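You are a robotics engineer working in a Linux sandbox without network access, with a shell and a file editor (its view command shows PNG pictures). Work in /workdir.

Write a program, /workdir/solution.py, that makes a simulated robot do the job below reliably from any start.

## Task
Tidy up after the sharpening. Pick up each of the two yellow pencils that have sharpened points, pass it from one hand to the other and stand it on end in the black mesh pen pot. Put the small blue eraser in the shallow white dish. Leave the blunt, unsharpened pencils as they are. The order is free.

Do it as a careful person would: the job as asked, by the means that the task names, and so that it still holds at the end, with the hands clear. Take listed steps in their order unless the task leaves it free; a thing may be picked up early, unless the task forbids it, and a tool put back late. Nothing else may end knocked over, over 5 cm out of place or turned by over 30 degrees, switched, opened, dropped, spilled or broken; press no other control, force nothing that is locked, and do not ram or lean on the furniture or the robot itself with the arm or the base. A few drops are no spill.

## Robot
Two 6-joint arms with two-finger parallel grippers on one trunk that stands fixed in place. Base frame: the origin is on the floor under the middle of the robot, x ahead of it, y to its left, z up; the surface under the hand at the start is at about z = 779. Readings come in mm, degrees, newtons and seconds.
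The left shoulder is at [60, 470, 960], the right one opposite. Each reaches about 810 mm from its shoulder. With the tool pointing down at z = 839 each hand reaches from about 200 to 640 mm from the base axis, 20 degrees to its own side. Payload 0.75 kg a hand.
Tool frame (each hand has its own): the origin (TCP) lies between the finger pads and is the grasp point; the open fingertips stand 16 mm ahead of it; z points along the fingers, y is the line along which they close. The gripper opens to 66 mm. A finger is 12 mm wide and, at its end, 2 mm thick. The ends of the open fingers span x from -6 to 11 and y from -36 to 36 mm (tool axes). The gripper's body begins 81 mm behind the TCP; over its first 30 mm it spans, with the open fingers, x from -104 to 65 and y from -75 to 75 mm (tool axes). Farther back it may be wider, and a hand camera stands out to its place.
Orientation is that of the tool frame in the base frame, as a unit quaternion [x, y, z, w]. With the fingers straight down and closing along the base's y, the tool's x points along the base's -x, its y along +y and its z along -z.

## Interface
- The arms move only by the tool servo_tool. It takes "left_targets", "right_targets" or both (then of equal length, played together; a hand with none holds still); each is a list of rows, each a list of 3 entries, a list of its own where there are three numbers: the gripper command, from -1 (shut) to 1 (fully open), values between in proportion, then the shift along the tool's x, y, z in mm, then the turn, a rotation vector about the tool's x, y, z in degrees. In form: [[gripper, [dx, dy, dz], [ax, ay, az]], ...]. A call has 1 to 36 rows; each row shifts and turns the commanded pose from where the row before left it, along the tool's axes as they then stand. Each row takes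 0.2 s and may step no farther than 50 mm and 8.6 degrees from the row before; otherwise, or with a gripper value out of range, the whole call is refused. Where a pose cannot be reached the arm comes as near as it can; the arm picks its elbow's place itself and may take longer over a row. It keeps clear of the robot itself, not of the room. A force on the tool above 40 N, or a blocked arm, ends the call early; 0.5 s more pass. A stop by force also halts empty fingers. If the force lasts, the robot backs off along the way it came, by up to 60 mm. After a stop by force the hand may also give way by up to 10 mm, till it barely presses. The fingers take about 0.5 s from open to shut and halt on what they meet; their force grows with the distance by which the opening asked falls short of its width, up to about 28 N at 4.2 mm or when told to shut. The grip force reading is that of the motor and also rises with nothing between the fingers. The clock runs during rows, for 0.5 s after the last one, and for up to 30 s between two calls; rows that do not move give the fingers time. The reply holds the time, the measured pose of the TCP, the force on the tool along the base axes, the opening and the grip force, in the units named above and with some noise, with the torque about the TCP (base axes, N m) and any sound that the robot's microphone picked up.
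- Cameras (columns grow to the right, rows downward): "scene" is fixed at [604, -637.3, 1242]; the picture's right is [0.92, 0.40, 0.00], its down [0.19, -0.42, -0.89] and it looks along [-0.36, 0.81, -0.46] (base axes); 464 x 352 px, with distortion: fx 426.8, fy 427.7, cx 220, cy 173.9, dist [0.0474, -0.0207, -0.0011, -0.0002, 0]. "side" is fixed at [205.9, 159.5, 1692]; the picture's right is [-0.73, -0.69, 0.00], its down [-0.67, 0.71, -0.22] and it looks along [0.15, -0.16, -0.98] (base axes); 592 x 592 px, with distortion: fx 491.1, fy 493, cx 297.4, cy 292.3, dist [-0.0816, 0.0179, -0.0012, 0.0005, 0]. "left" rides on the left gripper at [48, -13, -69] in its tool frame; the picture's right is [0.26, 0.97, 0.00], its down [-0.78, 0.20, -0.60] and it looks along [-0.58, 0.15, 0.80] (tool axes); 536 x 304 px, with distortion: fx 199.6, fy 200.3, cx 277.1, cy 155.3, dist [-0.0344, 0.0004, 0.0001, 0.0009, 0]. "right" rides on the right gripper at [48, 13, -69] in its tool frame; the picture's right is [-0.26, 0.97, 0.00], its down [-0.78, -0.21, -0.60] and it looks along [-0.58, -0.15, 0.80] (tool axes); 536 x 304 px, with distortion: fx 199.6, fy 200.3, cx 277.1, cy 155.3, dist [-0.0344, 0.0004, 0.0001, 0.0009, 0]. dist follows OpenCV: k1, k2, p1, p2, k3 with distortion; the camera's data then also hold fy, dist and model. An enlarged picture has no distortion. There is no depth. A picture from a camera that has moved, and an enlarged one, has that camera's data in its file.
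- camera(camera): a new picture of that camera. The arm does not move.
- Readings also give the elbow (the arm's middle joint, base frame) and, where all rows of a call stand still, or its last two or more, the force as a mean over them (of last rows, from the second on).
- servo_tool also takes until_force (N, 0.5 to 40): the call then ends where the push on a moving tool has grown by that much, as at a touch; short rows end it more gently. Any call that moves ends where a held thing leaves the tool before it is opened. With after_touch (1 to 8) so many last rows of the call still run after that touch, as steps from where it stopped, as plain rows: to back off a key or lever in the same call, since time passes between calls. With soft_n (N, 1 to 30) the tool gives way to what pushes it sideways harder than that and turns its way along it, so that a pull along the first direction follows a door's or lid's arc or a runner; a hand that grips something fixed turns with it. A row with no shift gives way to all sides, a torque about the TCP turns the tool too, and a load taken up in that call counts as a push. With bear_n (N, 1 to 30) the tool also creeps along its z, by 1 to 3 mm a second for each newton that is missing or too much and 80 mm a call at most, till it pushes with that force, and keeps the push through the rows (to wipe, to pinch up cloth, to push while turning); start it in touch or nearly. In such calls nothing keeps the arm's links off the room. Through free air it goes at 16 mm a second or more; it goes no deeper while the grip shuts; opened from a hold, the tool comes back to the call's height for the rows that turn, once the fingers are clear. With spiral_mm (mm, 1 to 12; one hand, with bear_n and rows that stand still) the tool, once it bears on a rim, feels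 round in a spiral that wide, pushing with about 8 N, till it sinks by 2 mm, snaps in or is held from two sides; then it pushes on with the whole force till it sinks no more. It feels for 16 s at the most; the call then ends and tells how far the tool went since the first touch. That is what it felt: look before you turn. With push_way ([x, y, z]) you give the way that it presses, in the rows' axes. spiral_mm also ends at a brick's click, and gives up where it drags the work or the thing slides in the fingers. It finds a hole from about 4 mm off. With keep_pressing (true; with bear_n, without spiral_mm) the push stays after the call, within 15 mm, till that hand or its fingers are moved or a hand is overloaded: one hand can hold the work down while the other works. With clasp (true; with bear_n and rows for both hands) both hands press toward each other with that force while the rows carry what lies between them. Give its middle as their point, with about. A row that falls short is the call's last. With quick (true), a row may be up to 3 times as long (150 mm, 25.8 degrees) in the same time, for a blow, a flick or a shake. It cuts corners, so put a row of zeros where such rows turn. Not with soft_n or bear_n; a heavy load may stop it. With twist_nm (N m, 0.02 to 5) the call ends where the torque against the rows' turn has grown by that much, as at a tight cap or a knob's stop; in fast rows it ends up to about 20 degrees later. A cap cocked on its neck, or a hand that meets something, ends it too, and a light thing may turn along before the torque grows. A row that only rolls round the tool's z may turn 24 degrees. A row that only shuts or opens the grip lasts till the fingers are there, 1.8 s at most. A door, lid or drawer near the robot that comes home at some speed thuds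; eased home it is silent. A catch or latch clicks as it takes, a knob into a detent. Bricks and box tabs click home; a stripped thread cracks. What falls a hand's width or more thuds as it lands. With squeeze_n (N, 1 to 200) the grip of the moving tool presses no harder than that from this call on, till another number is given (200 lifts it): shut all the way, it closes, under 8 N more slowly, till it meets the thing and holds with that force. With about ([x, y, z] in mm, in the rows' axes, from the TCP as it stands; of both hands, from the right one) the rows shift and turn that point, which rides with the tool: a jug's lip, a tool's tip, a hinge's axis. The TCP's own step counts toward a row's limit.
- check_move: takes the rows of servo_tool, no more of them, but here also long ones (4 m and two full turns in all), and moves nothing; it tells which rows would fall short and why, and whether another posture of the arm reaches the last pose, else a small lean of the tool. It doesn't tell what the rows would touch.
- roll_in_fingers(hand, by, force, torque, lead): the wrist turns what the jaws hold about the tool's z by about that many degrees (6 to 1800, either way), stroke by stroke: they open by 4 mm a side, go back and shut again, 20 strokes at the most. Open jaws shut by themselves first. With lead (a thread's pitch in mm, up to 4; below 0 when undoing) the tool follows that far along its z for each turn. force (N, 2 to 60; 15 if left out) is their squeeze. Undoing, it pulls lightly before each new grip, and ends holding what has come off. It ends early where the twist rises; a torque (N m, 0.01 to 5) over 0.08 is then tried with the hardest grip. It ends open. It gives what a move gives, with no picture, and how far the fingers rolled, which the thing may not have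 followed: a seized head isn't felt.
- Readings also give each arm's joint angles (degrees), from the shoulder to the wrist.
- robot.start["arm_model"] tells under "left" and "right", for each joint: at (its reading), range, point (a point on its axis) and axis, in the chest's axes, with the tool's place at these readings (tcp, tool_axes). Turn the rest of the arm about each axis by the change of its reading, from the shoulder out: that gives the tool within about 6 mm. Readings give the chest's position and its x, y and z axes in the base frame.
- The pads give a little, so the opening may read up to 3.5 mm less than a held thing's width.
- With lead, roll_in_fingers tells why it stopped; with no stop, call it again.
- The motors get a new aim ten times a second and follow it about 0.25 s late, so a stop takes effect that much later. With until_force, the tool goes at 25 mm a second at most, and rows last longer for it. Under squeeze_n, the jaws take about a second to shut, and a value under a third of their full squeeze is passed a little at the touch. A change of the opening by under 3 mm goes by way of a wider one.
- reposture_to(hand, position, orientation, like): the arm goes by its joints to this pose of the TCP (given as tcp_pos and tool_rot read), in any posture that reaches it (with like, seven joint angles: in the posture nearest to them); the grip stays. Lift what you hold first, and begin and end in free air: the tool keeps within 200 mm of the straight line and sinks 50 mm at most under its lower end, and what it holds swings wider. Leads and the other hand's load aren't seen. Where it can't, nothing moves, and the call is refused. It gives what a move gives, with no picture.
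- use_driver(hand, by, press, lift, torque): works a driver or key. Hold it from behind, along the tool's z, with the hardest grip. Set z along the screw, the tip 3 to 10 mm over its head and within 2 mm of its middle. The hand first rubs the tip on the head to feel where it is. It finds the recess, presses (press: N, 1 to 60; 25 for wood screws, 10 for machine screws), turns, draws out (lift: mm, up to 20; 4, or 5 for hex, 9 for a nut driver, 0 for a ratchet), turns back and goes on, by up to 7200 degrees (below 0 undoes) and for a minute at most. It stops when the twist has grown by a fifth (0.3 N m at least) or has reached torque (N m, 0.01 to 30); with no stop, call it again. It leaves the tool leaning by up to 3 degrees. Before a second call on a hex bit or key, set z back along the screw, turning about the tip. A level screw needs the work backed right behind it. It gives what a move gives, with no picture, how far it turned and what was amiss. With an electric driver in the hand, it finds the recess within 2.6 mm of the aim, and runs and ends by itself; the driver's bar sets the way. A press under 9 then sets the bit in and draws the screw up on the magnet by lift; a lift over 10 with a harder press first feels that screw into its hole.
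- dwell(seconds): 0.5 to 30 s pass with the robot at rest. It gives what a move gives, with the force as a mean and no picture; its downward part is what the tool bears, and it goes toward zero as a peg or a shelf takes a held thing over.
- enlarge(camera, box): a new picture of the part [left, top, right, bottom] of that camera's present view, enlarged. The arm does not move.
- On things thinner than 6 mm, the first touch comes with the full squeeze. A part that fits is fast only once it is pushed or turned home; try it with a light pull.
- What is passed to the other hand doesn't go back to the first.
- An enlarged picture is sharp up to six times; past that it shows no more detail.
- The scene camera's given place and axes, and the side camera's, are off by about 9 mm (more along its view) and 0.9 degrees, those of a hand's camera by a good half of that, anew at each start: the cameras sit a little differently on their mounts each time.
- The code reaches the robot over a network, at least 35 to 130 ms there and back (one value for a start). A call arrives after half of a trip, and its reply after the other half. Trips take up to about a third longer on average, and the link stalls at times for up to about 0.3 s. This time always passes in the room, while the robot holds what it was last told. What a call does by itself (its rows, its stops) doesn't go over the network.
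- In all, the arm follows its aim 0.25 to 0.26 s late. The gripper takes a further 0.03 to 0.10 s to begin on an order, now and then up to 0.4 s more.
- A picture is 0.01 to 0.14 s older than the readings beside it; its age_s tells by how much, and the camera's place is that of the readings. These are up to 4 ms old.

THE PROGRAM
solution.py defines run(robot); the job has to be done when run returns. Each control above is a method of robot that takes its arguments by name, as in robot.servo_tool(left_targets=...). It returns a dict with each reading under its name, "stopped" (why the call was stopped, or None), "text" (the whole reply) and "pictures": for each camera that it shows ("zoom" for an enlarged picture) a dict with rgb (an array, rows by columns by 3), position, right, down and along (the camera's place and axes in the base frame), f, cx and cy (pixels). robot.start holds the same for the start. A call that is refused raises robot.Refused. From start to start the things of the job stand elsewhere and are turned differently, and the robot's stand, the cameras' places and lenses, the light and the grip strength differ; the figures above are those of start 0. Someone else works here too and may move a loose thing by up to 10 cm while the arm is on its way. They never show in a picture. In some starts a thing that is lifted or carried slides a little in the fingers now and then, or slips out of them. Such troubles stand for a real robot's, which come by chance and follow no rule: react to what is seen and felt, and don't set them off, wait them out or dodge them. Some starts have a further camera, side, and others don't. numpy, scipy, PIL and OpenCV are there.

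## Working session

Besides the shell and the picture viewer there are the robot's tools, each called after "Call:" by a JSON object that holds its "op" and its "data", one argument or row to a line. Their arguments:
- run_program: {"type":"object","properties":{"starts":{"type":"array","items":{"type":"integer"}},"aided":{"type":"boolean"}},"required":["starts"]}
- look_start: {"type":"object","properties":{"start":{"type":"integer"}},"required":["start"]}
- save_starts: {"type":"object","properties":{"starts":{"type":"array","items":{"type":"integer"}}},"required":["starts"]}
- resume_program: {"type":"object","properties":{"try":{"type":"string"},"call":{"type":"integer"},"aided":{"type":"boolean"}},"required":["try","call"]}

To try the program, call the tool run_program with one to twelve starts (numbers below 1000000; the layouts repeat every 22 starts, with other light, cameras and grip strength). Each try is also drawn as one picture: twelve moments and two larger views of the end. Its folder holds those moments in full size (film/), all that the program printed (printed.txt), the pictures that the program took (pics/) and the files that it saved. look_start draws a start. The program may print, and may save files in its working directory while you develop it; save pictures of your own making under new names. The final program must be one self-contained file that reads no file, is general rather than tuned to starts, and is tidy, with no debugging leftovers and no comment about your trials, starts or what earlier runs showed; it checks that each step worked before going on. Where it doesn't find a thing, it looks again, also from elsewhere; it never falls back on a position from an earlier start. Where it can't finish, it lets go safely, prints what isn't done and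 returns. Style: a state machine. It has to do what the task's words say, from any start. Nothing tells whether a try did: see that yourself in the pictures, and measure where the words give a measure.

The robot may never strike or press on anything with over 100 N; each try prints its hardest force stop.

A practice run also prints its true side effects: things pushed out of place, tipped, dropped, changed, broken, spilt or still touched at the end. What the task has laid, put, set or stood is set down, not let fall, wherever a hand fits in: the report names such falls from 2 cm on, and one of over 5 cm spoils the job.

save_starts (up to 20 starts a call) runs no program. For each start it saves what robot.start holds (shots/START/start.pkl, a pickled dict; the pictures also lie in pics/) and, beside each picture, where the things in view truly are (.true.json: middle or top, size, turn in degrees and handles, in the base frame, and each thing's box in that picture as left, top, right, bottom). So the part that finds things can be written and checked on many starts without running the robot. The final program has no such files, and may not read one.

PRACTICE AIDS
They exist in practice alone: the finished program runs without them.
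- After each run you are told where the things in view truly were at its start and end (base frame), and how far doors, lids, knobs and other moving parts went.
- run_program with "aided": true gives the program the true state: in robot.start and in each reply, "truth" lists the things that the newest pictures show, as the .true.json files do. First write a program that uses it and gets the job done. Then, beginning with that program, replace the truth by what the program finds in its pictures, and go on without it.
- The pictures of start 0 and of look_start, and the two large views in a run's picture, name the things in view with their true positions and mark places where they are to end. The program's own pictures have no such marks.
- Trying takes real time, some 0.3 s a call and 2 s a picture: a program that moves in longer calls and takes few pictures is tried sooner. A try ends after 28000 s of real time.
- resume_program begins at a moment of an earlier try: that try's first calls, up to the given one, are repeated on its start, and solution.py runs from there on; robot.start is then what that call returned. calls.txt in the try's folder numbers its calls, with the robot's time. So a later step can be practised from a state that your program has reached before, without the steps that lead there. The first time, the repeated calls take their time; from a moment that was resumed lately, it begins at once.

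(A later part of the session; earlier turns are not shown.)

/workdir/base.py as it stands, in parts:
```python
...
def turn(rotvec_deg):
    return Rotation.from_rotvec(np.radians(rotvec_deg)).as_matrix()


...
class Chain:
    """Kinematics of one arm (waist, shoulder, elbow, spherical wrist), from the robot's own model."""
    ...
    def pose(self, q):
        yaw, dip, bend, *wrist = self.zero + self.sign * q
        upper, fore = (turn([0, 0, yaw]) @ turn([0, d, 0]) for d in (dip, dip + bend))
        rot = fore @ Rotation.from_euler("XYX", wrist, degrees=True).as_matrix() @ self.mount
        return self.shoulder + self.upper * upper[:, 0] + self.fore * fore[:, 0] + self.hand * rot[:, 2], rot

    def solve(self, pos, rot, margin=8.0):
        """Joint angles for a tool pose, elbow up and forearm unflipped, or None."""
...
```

View /workdir/v/a.png

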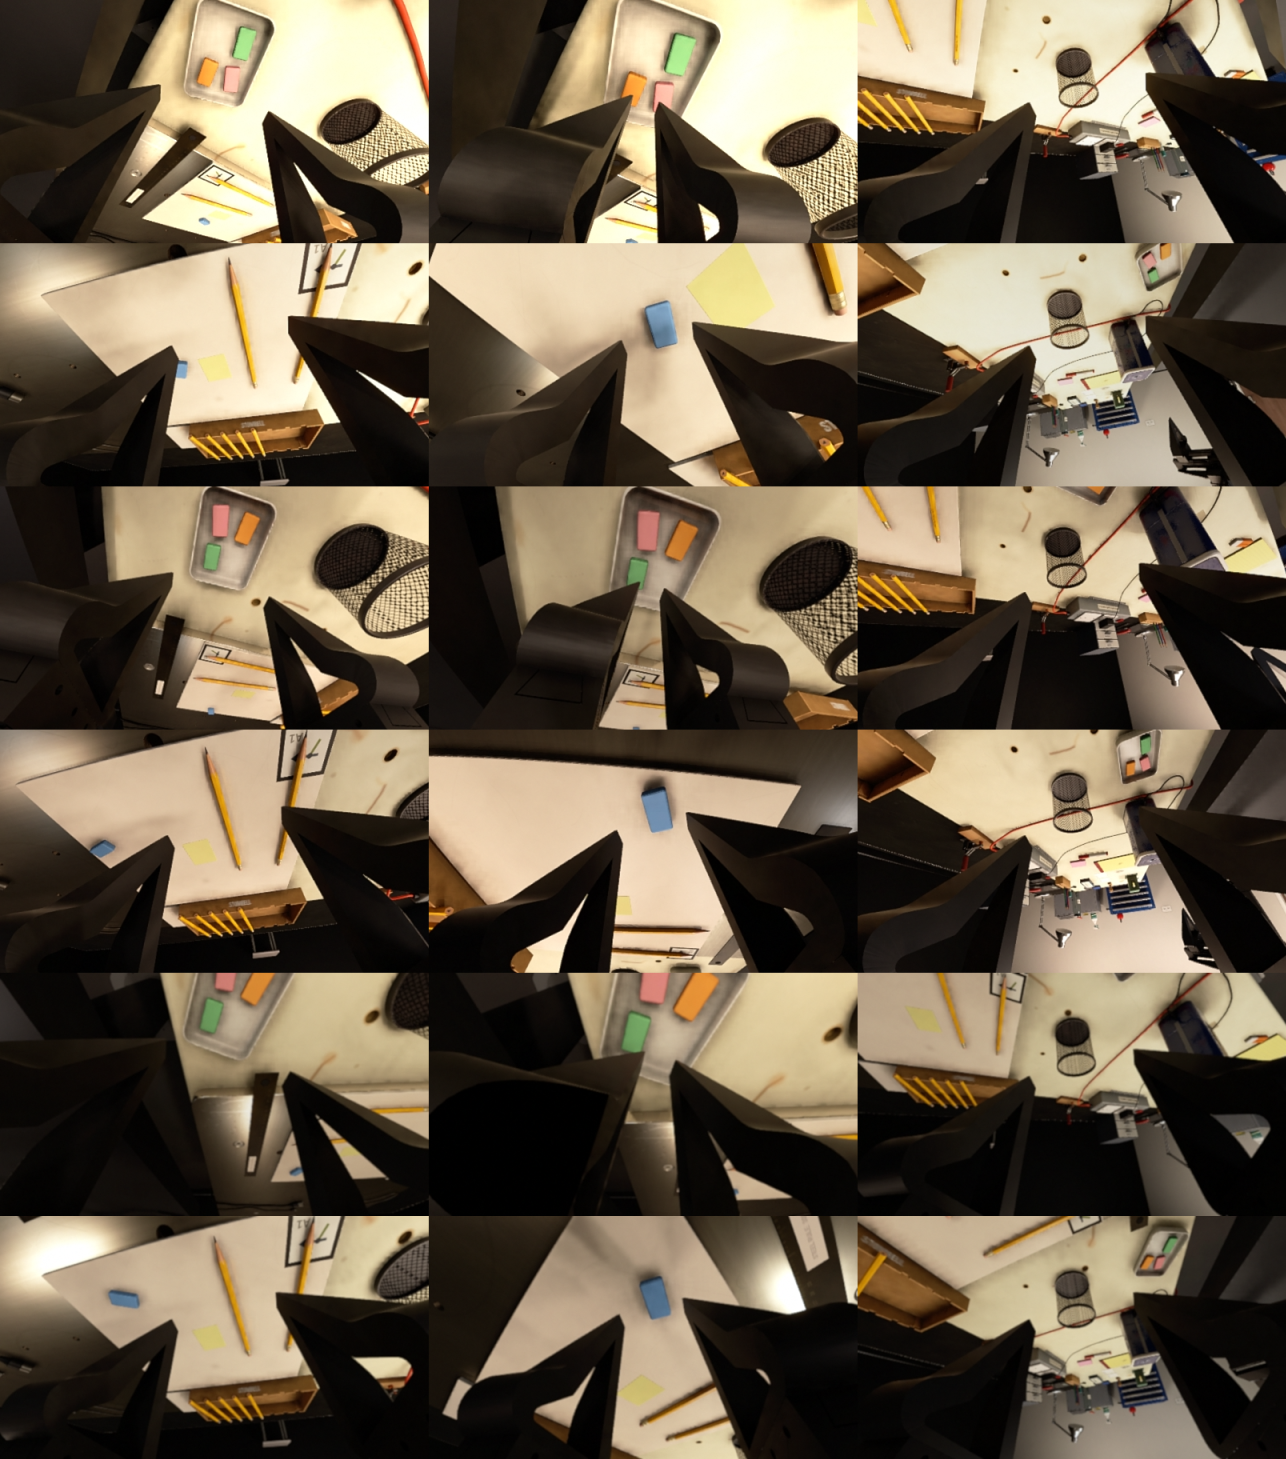

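```bash
cd /workdir && ls && cat base.py && cat vision.py
```

```text
__pycache__
base.py
dev.py
exp.py
mont.py
ov.py
pics
runs
shots
show.py
solution.py
start0
v
vision.py
import numpy as np
from scipy.spatial.transform import Rotation

UP = np.array([0.0, 0.0, 1.0])
FINGERS_DOWN = np.diag([-1.0, 1.0, -1.0])
FULL_GAP = 66.0
TIP = 16.0


class Trouble(Exception):
    """A step did not work out."""


def unit(v):
    return np.asarray(v, float) / np.linalg.norm(v)


def turn(rotvec_deg):
    return Rotation.from_rotvec(np.radians(rotvec_deg)).as_matrix()


def turn_of(matrix):
    return np.degrees(Rotation.from_matrix(matrix).as_rotvec())


def heading(v):
    return float(np.degrees(np.arctan2(v[1], v[0])))


def level(deg):
    return np.array([np.cos(np.radians(deg)), np.sin(np.radians(deg)), 0.0])


def wrap(deg, period=360.0):
    return (deg + period / 2) % period - period / 2


def attitude(yaw, tilt=0.0, roll=0.0):
    """Tool axes with the fingers swung from straight down by tilt towards the heading yaw."""
    return turn([0, 0, yaw]) @ turn([0, -tilt, 0]) @ FINGERS_DOWN @ turn([0, 0, roll])


class Chain:
    """Kinematics of one arm (waist, shoulder, elbow, spherical wrist), from the robot's own model."""

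    USED = [0, 1, 3, 4, 5, 6]

    def __init__(self, start, side):
        model = start["arm_model"][side]
        home = np.array(model["at"], float)[self.USED]
        points = np.array(model["point"], float)[self.USED] + start["chest position"]
        axes = np.array(model["axis"], float)[self.USED]
        tool = np.array(model["tool_axes"], float)
        self.limits = np.array(model["range"], float)[self.USED]
        self.shoulder = points[1]
        upper, fore = points[2] - points[1], points[4] - points[2]
        self.upper, self.fore = np.linalg.norm(upper), np.linalg.norm(fore)
        self.hand = np.linalg.norm(model["tcp"] + np.array(start["chest position"]) - points[4])
        yaw = heading(upper + fore)
        across = np.cross(UP, level(yaw))
        self.sign = np.sign([axes[0, 2], axes[1] @ across, axes[2] @ across, axes[3] @ fore, axes[4] @ across, axes[5] @ tool[2]])
        dips = [np.degrees(np.arctan2(-v[2], v @ level(yaw))) for v in (upper, fore)]
        self.zero = np.array([yaw, dips[0], dips[1] - dips[0], 0, 0, 0]) - np.r_[(self.sign * home)[:3], 0, 0, 0]
        self.mount = attitude(0, 90)

    def pose(self, q):
        yaw, dip, bend, *wrist = self.zero + self.sign * q
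        upper, fore = (turn([0, 0, yaw]) @ turn([0, d, 0]) for d in (dip, dip + bend))
        rot = fore @ Rotation.from_euler("XYX", wrist, degrees=True).as_matrix() @ self.mount
        return self.shoulder + self.upper * upper[:, 0] + self.fore * fore[:, 0] + self.hand * rot[:, 2], rot

    def solve(self, pos, rot, margin=8.0):
        """Joint angles for a tool pose, elbow up and forearm unflipped, or None."""
        wrist = pos - self.hand * rot[:, 2] - self.shoulder
        far = np.linalg.norm(wrist)
        if not 120 < far < self.upper + self.fore - margin:
            return None
        at_shoulder, at_wrist = (np.degrees(np.arccos((a * a + far * far - b * b) / (2 * a * far)))
                                 for a, b in ((self.upper, self.fore), (self.fore, self.upper)))
        yaw, dip, bend = heading(wrist), -np.degrees(np.arcsin(wrist[2] / far)) - at_shoulder, at_shoulder + at_wrist
        rest = (turn([0, 0, yaw]) @ turn([0, dip + bend, 0])).T @ rot @ self.mount.T
        twist = 0.0 if abs(rest[1, 0]) < 0.008 else wrap(np.degrees(np.arctan2(rest[1, 0], -rest[2, 0])), 180)
        rest = turn([-twist, 0, 0]) @ rest
        pitch, roll = np.degrees([np.arctan2(-rest[2, 0], rest[0, 0]), np.arctan2(-rest[1, 2], rest[1, 1])])
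        q = (np.array([yaw, dip, bend, twist, pitch, roll]) - self.zero) * self.sign
        return q if np.all(q > self.limits[:, 0] + 3) and np.all(q < self.limits[:, 1] - 3) else None


class Arm:
    """One arm. It leads each joint by the lag that the joint's friction has shown."""

    def __init__(self, robot, side):
        self.robot, self.side = robot, side
        self.chain = Chain(robot.start, side)
        self.read(robot.start)
        self.lag = np.array([[-0.2, -1.2, -0.6, -0.2, -0.3, -0.3], [0.2, 0.8, 0.5, 0.2, 0.3, 0.3]])
        self.grip = 1.0
        self.resync()

    def read(self, reply):
        self.pos = np.array(reply[self.side + "_tcp_pos"], float)
        self.rot = Rotation.from_quat(reply[self.side + "_tool_rot"]).as_matrix()
        self.q = np.array(reply[self.side + "_joint angles"], float)[Chain.USED]
        self.gap = float(reply[self.side + "_finger_gap"])
        self.force = np.array(reply[self.side + "_wrist_force"], float)
        self.last = reply

    def resync(self):
        self.aim, self.lead = self.q.copy(), np.zeros(6)

    def facing(self, pos, tilt=0.0, roll=0.0):
        """Tool axes with the fingers in the arm's own upright plane through pos."""
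        return attitude(heading(pos - self.chain.shoulder), tilt, roll)

    def reaches(self, pos, rot, margin=8.0):
        return self.chain.solve(np.asarray(pos, float), rot, margin) is not None

    def move(self, pos, rot=None, speed=150.0, straight=False, learn=True):
        pos = np.asarray(pos, float)
        here, now = self.chain.pose(self.aim)
        rot = now if rot is None else rot
        goal = self.chain.solve(pos, rot, 3.0)
        if goal is None:
            raise Trouble(f"the {self.side} hand cannot reach {np.round(pos)}")
        swing = turn_of(now.T @ rot)
        count = int(np.ceil(max(np.linalg.norm(pos - here) / (0.2 * speed), np.abs(goal - self.aim).max() / (speed / 22), 1)))
        path = []
        for k in range(1, count + 1):
            q = self.chain.solve(here + (pos - here) * k / count, now @ turn(swing * k / count), 1.0) if straight and k < count else None
            path.append(self.aim + (goal - self.aim) * k / count if q is None else q)
        self.follow(path, learn)

    def follow(self, path, learn=True):
        rows, before = [], self.q.copy()
        pos, rot = self.chain.pose(self.aim + self.lead)
        last = self.q if len(path) == 1 else self.aim
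        for q in path:
            step = q - last
            self.lead = np.clip(self.lead + 8 * step, self.lag[0], self.lag[1])
            self.aim = last = q
            to_pos, to_rot = self.chain.pose(q + self.lead)
            swing = turn_of(rot.T @ to_rot)
            parts = int(max(np.linalg.norm(to_pos - pos) // 48, np.linalg.norm(swing) // 8.3)) + 1
            for k in range(parts):
                shift = (rot @ turn(swing * k / parts)).T @ (to_pos - pos) / parts
                rows.append([self.grip, shift.tolist(), (swing / parts).tolist()])
            pos, rot = to_pos, to_rot
        self.send(rows + self.rest(1))
        if learn:
            seen = self.aim + self.lead - self.q
            for j in range(6):
                for k in (0, 1):
                    if self.lead[j] == self.lag[k, j] and abs(self.q[j] - before[j]) > 0.15 and abs(seen[j] - self.lag[k, j]) < 1.5 and (j not in (3, 5) or abs(self.q[4]) > 25):
                        self.lag[k, j] += 0.7 * (seen[j] - self.lag[k, j])
                        self.aim[j] += self.lead[j] - self.lag[k, j]
                        self.lead[j] = self.lag[k, j]
            self.lag[0] = np.minimum(self.lag[0], self.lag[1] - 0.05)

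    def rest(self, count):
        return [[self.grip, [0, 0, 0], [0, 0, 0]]] * count

    def send(self, rows, **options):
        for first in range(0, len(rows), 36):
            reply = self.robot.servo_tool(**{self.side + "_targets": rows[first:first + 36]}, **options)
            self.read(reply)
            if reply["stopped"]:
                self.resync()
                raise Trouble(f"the {self.side} arm was stopped: {reply['stopped']}")

    def open_to(self, gap):
        self.grip = float(np.clip(2 * gap / FULL_GAP - 1, -1, 1))
        self.send(self.rest(2))
import cv2
import numpy as np
from scipy import ndimage
from scipy.optimize import least_squares
from base import *

# What the things look like, in mm.
PENCIL_WIDTH, PAINT, CONE, FERRULE = 7.5, 145.0, 28.0, 17.0
ERASER = np.array([30.0, 17.0, 9.0])
DISH, DISH_RIM, DISH_FLOOR = np.array([100.0, 75.0]), 20.0, 4.0
POT_RADIUS, POT_RIM, POT_FLOOR = 40.0, 98.0, 4.0


class View:
    """A picture with the camera's place, axes and lens."""

    def __init__(self, picture, shift=(0.0, 0.0, 0.0)):
        self.rgb = np.asarray(picture["rgb"], np.float32)
        self.rot = Rotation.from_matrix(np.array([picture[k] for k in ("right", "down", "along")], float).T).as_matrix()
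        self.pos = np.array(picture["position"], float) + self.rot @ np.asarray(shift)
        self.focal = np.array([picture["f"], picture.get("fy", picture["f"])], float)
        self.centre = np.array([picture["cx"], picture["cy"]], float)
        self.dist = np.array(picture.get("dist", np.zeros(5)), float)
        self.size = np.array(self.rgb.shape[1::-1])

    def project(self, points):
        local = (np.asarray(points, float) - self.pos) @ self.rot
        flat = np.clip(local[..., :2] / np.maximum(local[..., 2:], 1e-3), -2.0, 2.0)
        x, y = flat[..., 0], flat[..., 1]
        k1, k2, p1, p2, _ = self.dist
        r2 = x * x + y * y
        gain = 1 + k1 * np.minimum(r2, 3) + k2 * np.minimum(r2, 3) ** 2
        bent = [x * gain + 2 * p1 * x * y + p2 * (r2 + 2 * x * x), y * gain + p1 * (r2 + 2 * y * y) + 2 * p2 * x * y]
        return np.stack(bent, -1) * self.focal + self.centre

    def ray(self, pixel):
        flat = cv2.undistortPoints(((np.asarray(pixel, float) - self.centre) / self.focal).reshape(1, 1, 2), np.eye(3), self.dist)
        return unit(self.rot @ np.r_[flat.ravel(), 1.0])

    def at_height(self, point, z):
        """Where the line of sight through a point meets the level z."""
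        way = point - self.pos
        return self.pos + way * (z - self.pos[2]) / way[2]

    def sees(self, points, border=0):
        pixel = self.project(points)
        return np.all((pixel >= border) & (pixel <= self.size - 1 - border), -1)

    def sample(self, points):
        """Colours at a grid of points; black outside the picture."""
        pixel = self.project(points).astype(np.float32)
        return cv2.remap(self.rgb, pixel[..., 0], pixel[..., 1], cv2.INTER_LINEAR)

    def plan(self, middle, half, step):
        """The picture redrawn from above on the level of middle: its grid of points and their colours."""
        x, y = (np.arange(-h, h + step / 2, step) for h in np.broadcast_to(half, 2))
        grid = np.stack(np.meshgrid(x, y, [0.0]), -1)[:, :, 0] + middle
        return grid, self.sample(grid)


def yellowness(rgb):
    red, green, blue = np.moveaxis(rgb, -1, 0)
    return (np.minimum(red, green) - blue) / np.maximum(np.maximum(red, green), 30.0)


def blueness(rgb):
    red, green, blue = np.moveaxis(rgb, -1, 0)
    return np.minimum(blue - red, 2.5 * (green - red)) / np.maximum(np.maximum(blue, green), 40.0) * (blue > 0.9 * green)


def redness(rgb):
    return (rgb[..., 0] - rgb[..., 1]) / np.maximum(rgb[..., 0], 30.0)
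```

```bash
cd /workdir && cat exp.py dev.py show.py ov.py solution.py; ls runs; nproc; free -g
```

```text
import numpy as np, pickle, time
from scipy.spatial.transform import Rotation as Ro
class Logger:
    def __init__(s,robot):
        s._r=robot; s.start=robot.start; s.Refused=robot.Refused; s.log=[('start',{},robot.start)]
    def __getattr__(s,name):
        f=getattr(s._r,name)
        def g(**kw):
            r=f(**kw); s.log.append((name,kw,r)); return r
        return g
    def note(s,**kw): s.log.append(('note',kw,{}))
    def save(s): pickle.dump(s.log,open('log.pkl','wb'))
DOWN=np.diag([-1.,1,-1])
def ori(yaw=0,tilt=0,roll=0):
    return Ro.from_euler('z',yaw,degrees=True).as_matrix()@Ro.from_euler('y',-tilt,degrees=True).as_matrix()@DOWN@Ro.from_euler('z',roll,degrees=True).as_matrix()
class Arm:
    def __init__(s,robot,h):
        s.robot=robot; s.h=h; s.read(robot.start); s.cp,s.cR=s.p.copy(),s.R.copy(); s.g=1
    def read(s,r):
        h=s.h; s.p=np.array(r[h+'_tcp_pos']); s.R=Ro.from_quat(r[h+'_tool_rot']).as_matrix(); s.gap=r[h+'_finger_gap']; s.f=np.array(r[h+'_wrist_force']); s.last=r
    def rows(s,p,R,step=30,turn=7):
        rv=Ro.from_matrix(s.cR.T@R).as_rotvec()
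        n=int(max(1,np.ceil(np.linalg.norm(p-s.cp)/step),np.ceil(np.degrees(np.linalg.norm(rv))/turn)))
        out=[]; d=(p-s.cp)/n
        for k in range(n):
            out.append([s.g,(s.cR.T@d).tolist(),np.degrees(rv/n).tolist()]); s.cR=s.cR@Ro.from_rotvec(rv/n).as_matrix()
        s.cp=np.array(p,float); return out
    def send(s,rows,**kw):
        for i in range(0,len(rows),36):
            r=s.robot.servo_tool(**{s.h+'_targets':rows[i:i+36]},**kw); s.read(r)
            if r['stopped']: print('STOP',r['stopped']); break
        return r
    def go(s,p,R=None,step=30,turn=7,dither=None,**kw):
        p=np.array(p,float); R=s.cR.copy() if R is None else R
        rows=s.rows(p,R,step,turn)
        if dither is not None:
            for d in dither: rows+=s.rows(p+d,R,50,8)
            rows+=s.rows(p,R)
        return s.send(rows,**kw)
    def grip(s,g,**kw):
        s.g=g; return s.send([[g,[0,0,0],[0,0,0]]],**kw)
    def show(s,tag):
        print(tag,s.last['time'],s.p,'err',np.round(s.p-s.cp,1),np.round(Ro.from_matrix(s.R@s.cR.T).as_rotvec(degrees=True),2),'F',s.f,'gap',s.gap,s.last[s.h+'_finger_force'])
"""development helpers (not used by the final program)"""
import pickle, json, glob, itertools, numpy as np, cv2
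from scipy.spatial.transform import Rotation as Ro
from scipy.optimize import least_squares
def Kd(p):
    K=np.array([[p['f'],0,p['cx']],[0,p.get('fy',p['f']),p['cy']],[0,0,1.]])
    return K,np.array(p.get('dist',[0]*5),float)
def camR(p):
    R=np.array([p['right'],p['down'],p['along']],float).T
    u,_,v=np.linalg.svd(R); return u@v
def proj(p,X,R=None,t=None):
    R=camR(p) if R is None else R; t=np.array(p['position']) if t is None else t
    Xc=(np.atleast_2d(X)-t)@R
    K,d=Kd(p); x=Xc[:,0]/Xc[:,2]; y=Xc[:,1]/Xc[:,2]; r2=x*x+y*y
    s=1+d[0]*r2+d[1]*r2*r2
    xd=x*s+2*d[2]*x*y+d[3]*(r2+2*x*x); yd=y*s+d[2]*(r2+2*y*y)+2*d[3]*x*y
    return np.c_[K[0,0]*xd+K[0,2],K[1,1]*yd+K[1,2]]
def corners(t):
    c=np.array(t['centre']);s=np.array(t['size'])/2
    R=Ro.from_euler('z',t['yaw'],degrees=True).as_matrix()
    return np.array([c+R@(s*np.array(k)) for k in itertools.product((-1,1),repeat=3)])
def mont(ims,cols,scale=1):
    h=max(i.shape[0] for i in ims); w=max(i.shape[1] for i in ims)
    rows=(len(ims)+cols-1)//cols
    M=np.zeros((rows*h,cols*w,3),np.uint8)
    for k,i in enumerate(ims):
        if i.ndim==2: i=np.dstack([i]*3)
        M[(k//cols)*h:(k//cols)*h+i.shape[0],(k%cols)*w:(k%cols)*w+i.shape[1]]=i
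    if scale!=1: M=cv2.resize(M,None,fx=scale,fy=scale,interpolation=cv2.INTER_AREA if scale<1 else cv2.INTER_CUBIC)
    return M
def start(s): return pickle.load(open(f'/workdir/shots/{s}/start.pkl','rb'))
def things(s,cam): return json.load(open(f'/workdir/shots/{s}/pics/000_{cam}.true.json'))['things']
class Kin:
    def __init__(s,start,h):
        m=start['arm_model'][h]; idx=[0,1,3,4,5,6]; s.idx=idx
        s.at=np.array(m['at'])[idx]; s.pt=np.array(m['point'])[idx]+[0,0,960]; s.ax=np.array(m['axis'])[idx]; s.ax/=np.linalg.norm(s.ax,axis=1)[:,None]
        s.tcp=np.array(m['tcp'])+[0,0,960]; u,_,v=np.linalg.svd(np.array(m['tool_axes']).T); s.R=u@v
    def fk(s,q,jac=False):
        R=np.eye(3); t=np.zeros(3); A=[];P=[]
        for a,p,d in zip(s.ax,s.pt,np.radians(q-s.at)):
            A.append(R@a);P.append(R@p+t)
            Q=Ro.from_rotvec(a*d).as_matrix(); t=R@(p-Q@p)+t; R=R@Q
        p=R@s.tcp+t
        if not jac: return p,R@s.R
        A=np.array(A);P=np.array(P)
        return p,R@s.R,np.r_[np.cross(A,p-P).T,A.T]*np.pi/180
    def ik(s,p,R,q):
        q=np.array(q,float)
        for _ in range(30):
            p0,R0,J=s.fk(q,True); e=np.r_[p-p0,Ro.from_matrix(R@R0.T).as_rotvec()]
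            d=np.linalg.solve(J,e); q+=d*min(1,15/np.abs(d).max())
            if np.abs(d).max()<1e-4: break
        return q
def fit_cam(p,th,prior=True):
    H,W=p['rgb'].shape[:2]
    use=[t for t in th if 'box' in t and t['name'] in('small block eraser','sticky note','sharpened pencil','square work board','eraser dish','steel ruler','pen pot') and 'centre' in t]
    C=[]
    for t in use:
        c=corners(t)
        if t['name']=='pen pot':
            a=np.linspace(0,6.283,40); c=np.r_[[np.array(t['centre'])+[40*np.cos(x),40*np.sin(x),z] for x in a for z in(-49,49)]]
        if t['name']=='sharpened pencil':
            d=np.array([np.cos(np.radians(t['yaw'])),np.sin(np.radians(t['yaw'])),0]); n=np.array([-d[1],d[0],0]); m=np.array(t['centre'])-[0,0,.5]
            c=np.array([m+94*d,m+75*d+4*n,m+75*d-4*n]+[m-95*d+3.5*(np.cos(x)*n+[0,0,np.sin(x)]) for x in np.arange(8)*.785])
        C.append(c)
    R0=camR(p); t0=np.array(p['position'])
    def res(x):
        R=Ro.from_rotvec(np.radians(x[3:])).as_matrix()@R0; t=t0+x[:3]; out=[]
        for th_,c in zip(use,C):
            uv=proj(p,c,R,t); b=np.array(th_['box'],float); e=np.r_[uv.min(0),uv.max(0)]-b+0.5
            ok=np.r_[b[:2]>1,b[2]<W-2,b[3]<H-2]
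            if not ok.all(): ok=ok*0.3
            if th_['name']=='eraser dish': ok=ok*0.3
            out.append(e*ok)
        return np.r_[np.concatenate(out),x[:3]/30,x[3:]/10]
    x=np.zeros(6)
    for fs in(5,2,0.7): x=least_squares(res,x,loss='cauchy',f_scale=fs).x
    r=res(x)[:-6]
    return x,np.sum((np.abs(r)<1.2)&(r!=0))
def tagged(run):
    log=pickle.load(open(f'/workdir/runs/{run}/log.pkl','rb')); out=[]; tag=None; last=log[0][2]
    for n,kw,r in log:
        if n=='note': tag=kw
        if n=='servo_tool': last=r
        if n in('camera','enlarge'): out.append((tag,list(r['pictures'].values())[0],last))
    return log[0][2],out
def bgr(a): return np.clip(a,0,255).astype(np.uint8)[...,::-1].copy()
import sys; from dev import *
def pics(run):
    log=pickle.load(open(f'/workdir/runs/{run}/log.pkl','rb'))
    return [(i,c,p) for i,(n,kw,r) in enumerate(log) if n in('camera','enlarge') for c,p in r['pictures'].items()]
if __name__=='__main__':
    P=pics(sys.argv[1]); sel=eval(sys.argv[2]) if len(sys.argv)>2 else range(len(P)); ims=[]
    sc=float(sys.argv[4]) if len(sys.argv)>4 else 1
    for k in sel:
        i,c,p=P[k]; im=p['rgb'][...,::-1].copy(); f=min(536/im.shape[1],306/im.shape[0]); im=cv2.resize(im,None,fx=f,fy=f,interpolation=cv2.INTER_AREA) if f<0.99 else im
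        cv2.putText(im,f'{k} {c}',(3,16),0,0.55,(0,255,0),2); ims.append(im)
    cv2.imwrite('/workdir/v/a.png',mont(ims,int(sys.argv[3]) if len(sys.argv)>3 else 3,sc)); print(len(P))
import pickle, numpy as np, json, glob, cv2, sys
def truth(s):
    th={}
    out=[]
    for f in glob.glob(f'shots/{s}/pics/*.true.json'):
        for t in json.load(open(f))['things']:
            key=(t['name'],tuple(t.get('centre',t.get('top'))))
            if key not in th:
                th[key]=t
    return list(th.values())
if __name__=='__main__':
  for s in range(40):
    d=pickle.load(open(f'shots/{s}/start.pkl','rb'))
    print('==',s,list(d['pictures']),{c:p['rgb'].shape[:2] for c,p in d['pictures'].items()},d['left_tcp_pos'],d['right_tcp_pos'], d['chest position'])
    for t in sorted(truth(s),key=lambda t:t['name']):
        if any(k in t['name'] for k in ['pencil','pot','eraser']) and 'centre' in t and 'electric' not in t['name']:
            print('   ',t['name'],t['centre'],t['size'],t['yaw'],t['tilt'],t['foot_top_z'])
import sys; sys.path.insert(0,'/workdir')
from exp import Logger
from base import *
np.set_printoptions(precision=1,suppress=True,linewidth=200)
def run(robot):
    robot=Logger(robot)
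    try: main(robot)
    finally: robot.save()
def main(robot):
    R=Arm(robot,'right'); L=Arm(robot,'left')
    def go(A,p,o=None,**k):
        p=np.array(p,float); A.move(p,o,**k)
    def cam(c,tag):
        robot.note(tag=tag); robot.camera(camera=c)
    T=robot.start['truth']
    pens=[t for t in T if t['name']=='sharpened pencil']; pot=np.array([t for t in T if t['name']=='pen pot' and 'centre' in t][0]['centre'])
    D=[t for t in T if t['name']=='eraser dish'][0]; dish=np.array(D['centre'])
    E=[t for t in T if t['name']=='small block eraser' and t['centre'][2]>780][0]
    p=np.r_[dish[:2],980]; go(L,p,L.facing(p,5)); cam('left','dish_high')
    p=np.r_[dish[:2],880]; o=attitude(heading(dish-L.chain.shoulder)+wrap(D['yaw']-heading(dish-L.chain.shoulder),180),0)
    if not L.reaches(p,o): o=L.facing(p,10)
    go(L,p,o); cam('left','dish_mid'); L.open_to(16)
    p=np.r_[dish[:2],835]; go(L,p,o,straight=True); cam('left','dish_low'); L.grip=1
    p=np.r_[dish[:2],980]; go(L,p,L.facing(p,5))
    p=np.r_[(pot-60*level(heading(pot-L.chain.shoulder)))[:2],1000]; go(L,p,L.facing(p,25)); cam('left','pot_left')
    p=np.array([280,260,1050.]); go(L,p,L.facing(p,30))
    pen=pens[1]; c=np.array(pen['centre']); d=-level(pen['yaw']); g=c-50*d; o=attitude(heading(d),12)
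    go(R,np.r_[g[:2]-d[:2]*25,890],o); cam('right','pen_hover')
    R.open_to(40); go(R,np.r_[g[:2],830],o,straight=True); cam('right','pen_low'); R.grip=1
    e=np.array(E['centre']); o=attitude(wrap(E['yaw']-30,180)+30,0)
    go(R,np.r_[e[:2],880],o); cam('right','er_hover')
    R.open_to(40); go(R,np.r_[e[:2],830],o,straight=True); cam('right','er_low'); R.grip=1
    go(R,np.r_[e[:2],950],o)
    for a in (-22,22):
        az=heading(pot-R.chain.shoulder)+a; p=pot-200*level(az); p[2]=1010; go(R,p,attitude(az+12,30)); cam('right','obs')
003_start0
004_start0
005_start1
006_start0
006_start1
006_start10
006_start11
006_start2
006_start3
006_start4
006_start5
006_start6
006_start7
006_start8
006_start9
2
               total        used        free      shared  buff/cache   available
Mem:               3           0           3           0           0           3
Swap:              0           0           0
```

```bash
cd /workdir && python show.py 006_start1 "range(10)" 3 1
```

```text
10
```

View /workdir/v/a.png

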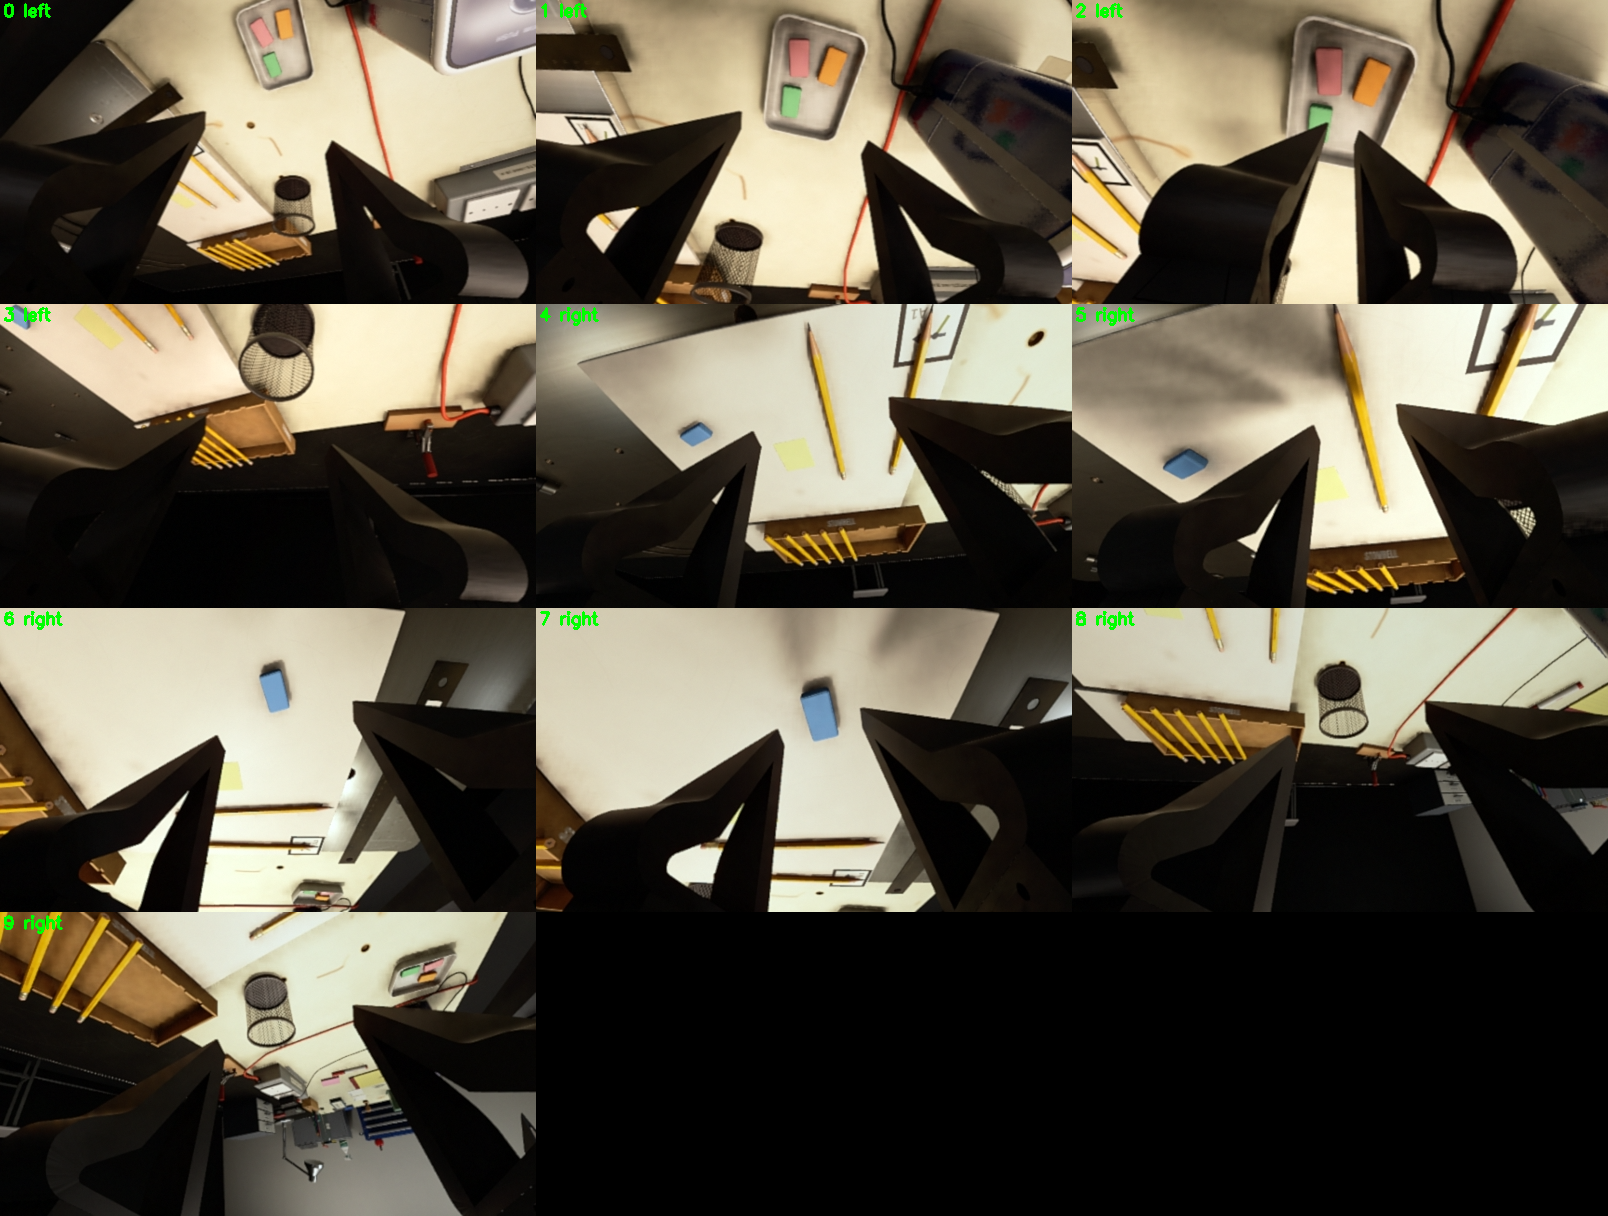

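View /workdir/start0/pics/000_scene.png

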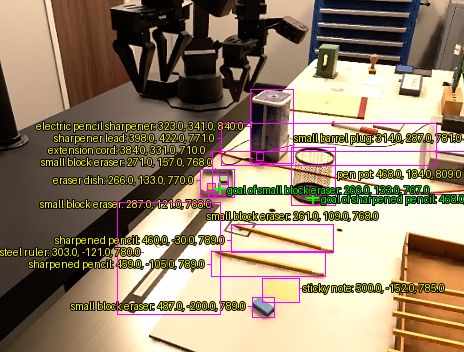

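```bash
cd /workdir && cat > lagan.py <<'E'
import pickle,sys,numpy as np
from base import *
np.set_printoptions(precision=2,suppress=True,linewidth=200,sign=' ')
def analyse(run,verbose=False):
    log=pickle.load(open(f'runs/{run}/log.pkl','rb')); st=log[0][2]; out=[]
    S={}
    for h in('left','right'):
        ch=Chain(st,h); q=np.array(st[h+'_joint angles'])[Chain.USED]; p,R=ch.pose(q)
        p=np.array(st[h+'_tcp_pos'],float); R=Rotation.from_quat(st[h+'_tool_rot']).as_matrix()
        S[h]=[ch,p,R,q]
    for n,kw,r in log:
        if n!='servo_tool': continue
        for h in S:
            if h+'_targets' not in kw: continue
            ch,p,R,q0=S[h]; cs=[ch.solve(p,R,0)]
            for g,d,a in kw[h+'_targets']:
                p=p+R@d; R=R@turn(a); cs.append(ch.solve(p,R,0))
            q=np.array(r[h+'_joint angles'])[Chain.USED]
            S[h]=[ch,p,R,q]
            if cs[-1] is None or cs[-3] is None: continue
            step=cs[-2]-cs[-3]
            out.append((h,p,q,q-q0,step,cs[-1]-q))
            if verbose: print(h[0],np.round(p),'dq',(q-q0)[[0,1,2,4]],'step',step[[0,1,2,4]],'lag',(cs[-1]-q)[[0,1,2,4]])
    return out
if __name__=='__main__':
    analyse('006_start1',True)
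    import matplotlib; matplotlib.use('Agg'); import matplotlib.pyplot as plt
    fig,ax=plt.subplots(2,3,figsize=(15,8))
    for s in [0,1,2,3,5,6,7,8,9,10,11]:
        o=analyse(f'006_start{s}')
        for j in range(6):
            a=ax.flat[j]
            for h,m in(('left','o'),('right','x')):
                a.plot([x[4][j] for x in o if x[0]==h and abs(x[3][j])>.3],[x[5][j] for x in o if x[0]==h and abs(x[3][j])>.3],m,ms=4,color=plt.cm.tab20(s))
            a.set_title(f'j{j+1}'); a.grid(True); a.set_ylim(-3,3)
    plt.tight_layout(); plt.savefig('v/a.png',dpi=80)
E
python lagan.py
```

```text
l [ 371.  193.  987.] dq [ -9.3  -2.5  16.4 -19.5] step [-1.14 -0.31  2.02 -2.43] lag [-0.02 -1.16  0.19 -0.18]
l [ 369.  192.  873.] dq [  0.3   9.8   5.9 -10.8] step [ 0.02  1.95  1.18 -2.14] lag [ 0.05  0.73  0.21 -0.1 ]
l [ 369.  192.  873.] dq [ 0.   0.2  0.  -0.1] step [ 0.  0.  0.  0.] lag [ 0.05  0.53  0.21  0.  ]
l [ 370.  194.  829.] dq [ 0.   4.3  2.8 -7.1] step [-0.05  2.35  1.19 -3.54] lag [-0.23  0.7   0.1  -0.06]
l [ 373.  191.  992.] dq [ -0.2 -14.2  -8.9  18.1] step [ 0.01 -2.84 -1.78  3.61] lag [ 0.01 -1.22 -0.71  0.32]
l [ 592.  118.  996.] dq [ -8.2  37.3 -61.3   4.6] step [-0.92  4.13 -6.84  0.47] lag [-0.09  0.37 -0.42 -0.31]
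l [  279.   261.  1056.] dq [ 10.  -76.8  92.6 -22.4] step [ 0.71 -5.42  6.59 -1.56] lag [ 0.16 -0.4  -0.12  0.08]
r [ 439. -112.  887.] dq [ -4.8  17.   -2.9 -23.7] step [-0.78  2.79 -0.42 -3.96] lag [-0.1   0.52 -0.22 -0.51]
r [ 439. -112.  887.] dq [ 0.   0.   0.  -0.1] step [ 0.  0.  0.  0.] lag [-0.1   0.52 -0.22 -0.41]
r [ 462. -110.  827.] dq [-1.8  8.2 -2.2 -6. ] step [-0.57  2.86 -1.08 -1.84] lag [-0.05  0.49 -0.3  -0.47]
r [ 494. -247.  888.] dq [-17.4  -6.8   1.9  14.9] step [-0.92 -0.39  0.1   0.76] lag [-0.13 -1.74  0.38 -0.17]
r [ 494. -247.  888.] dq [ 0.  -0.1  0.1  0. ] step [ 0.  0.  0.  0.] lag [-0.13 -1.64  0.28 -0.17]
r [ 494. -248.  824.] dq [-0.1  3.6  2.8 -7.5] step [-0.02  1.97  1.35 -3.67] lag [-0.07  0.53  0.54 -0.62]
r [ 497. -248.  965.] dq [  0.   -7.5 -10.6  18.4] step [-0.   -1.96 -2.63  4.6 ] lag [-0.08 -1.88 -0.11 -0.09]
r [  457.    14.  1007.] dq [ 26.6   9.2 -22.4 -15.3] step [ 1.66  0.57 -1.38 -0.95] lag [ 0.11  0.26  0.15 -0.47]
r [ 560.  -99. 1006.] dq [-24.    8.3 -14.8  14.5] step [-2.17  0.75 -1.38  1.33] lag [ 0.03  0.3  -0.29  0.14]Traceback (most recent call last):
  File "/workdir/lagan.py", line 27, in <module>
    import matplotlib; matplotlib.use('Agg'); import matplotlib.pyplot as plt
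    ^^^^^^^^^^^^^^^^^
ModuleNotFoundError: No module named 'matplotlib'
```

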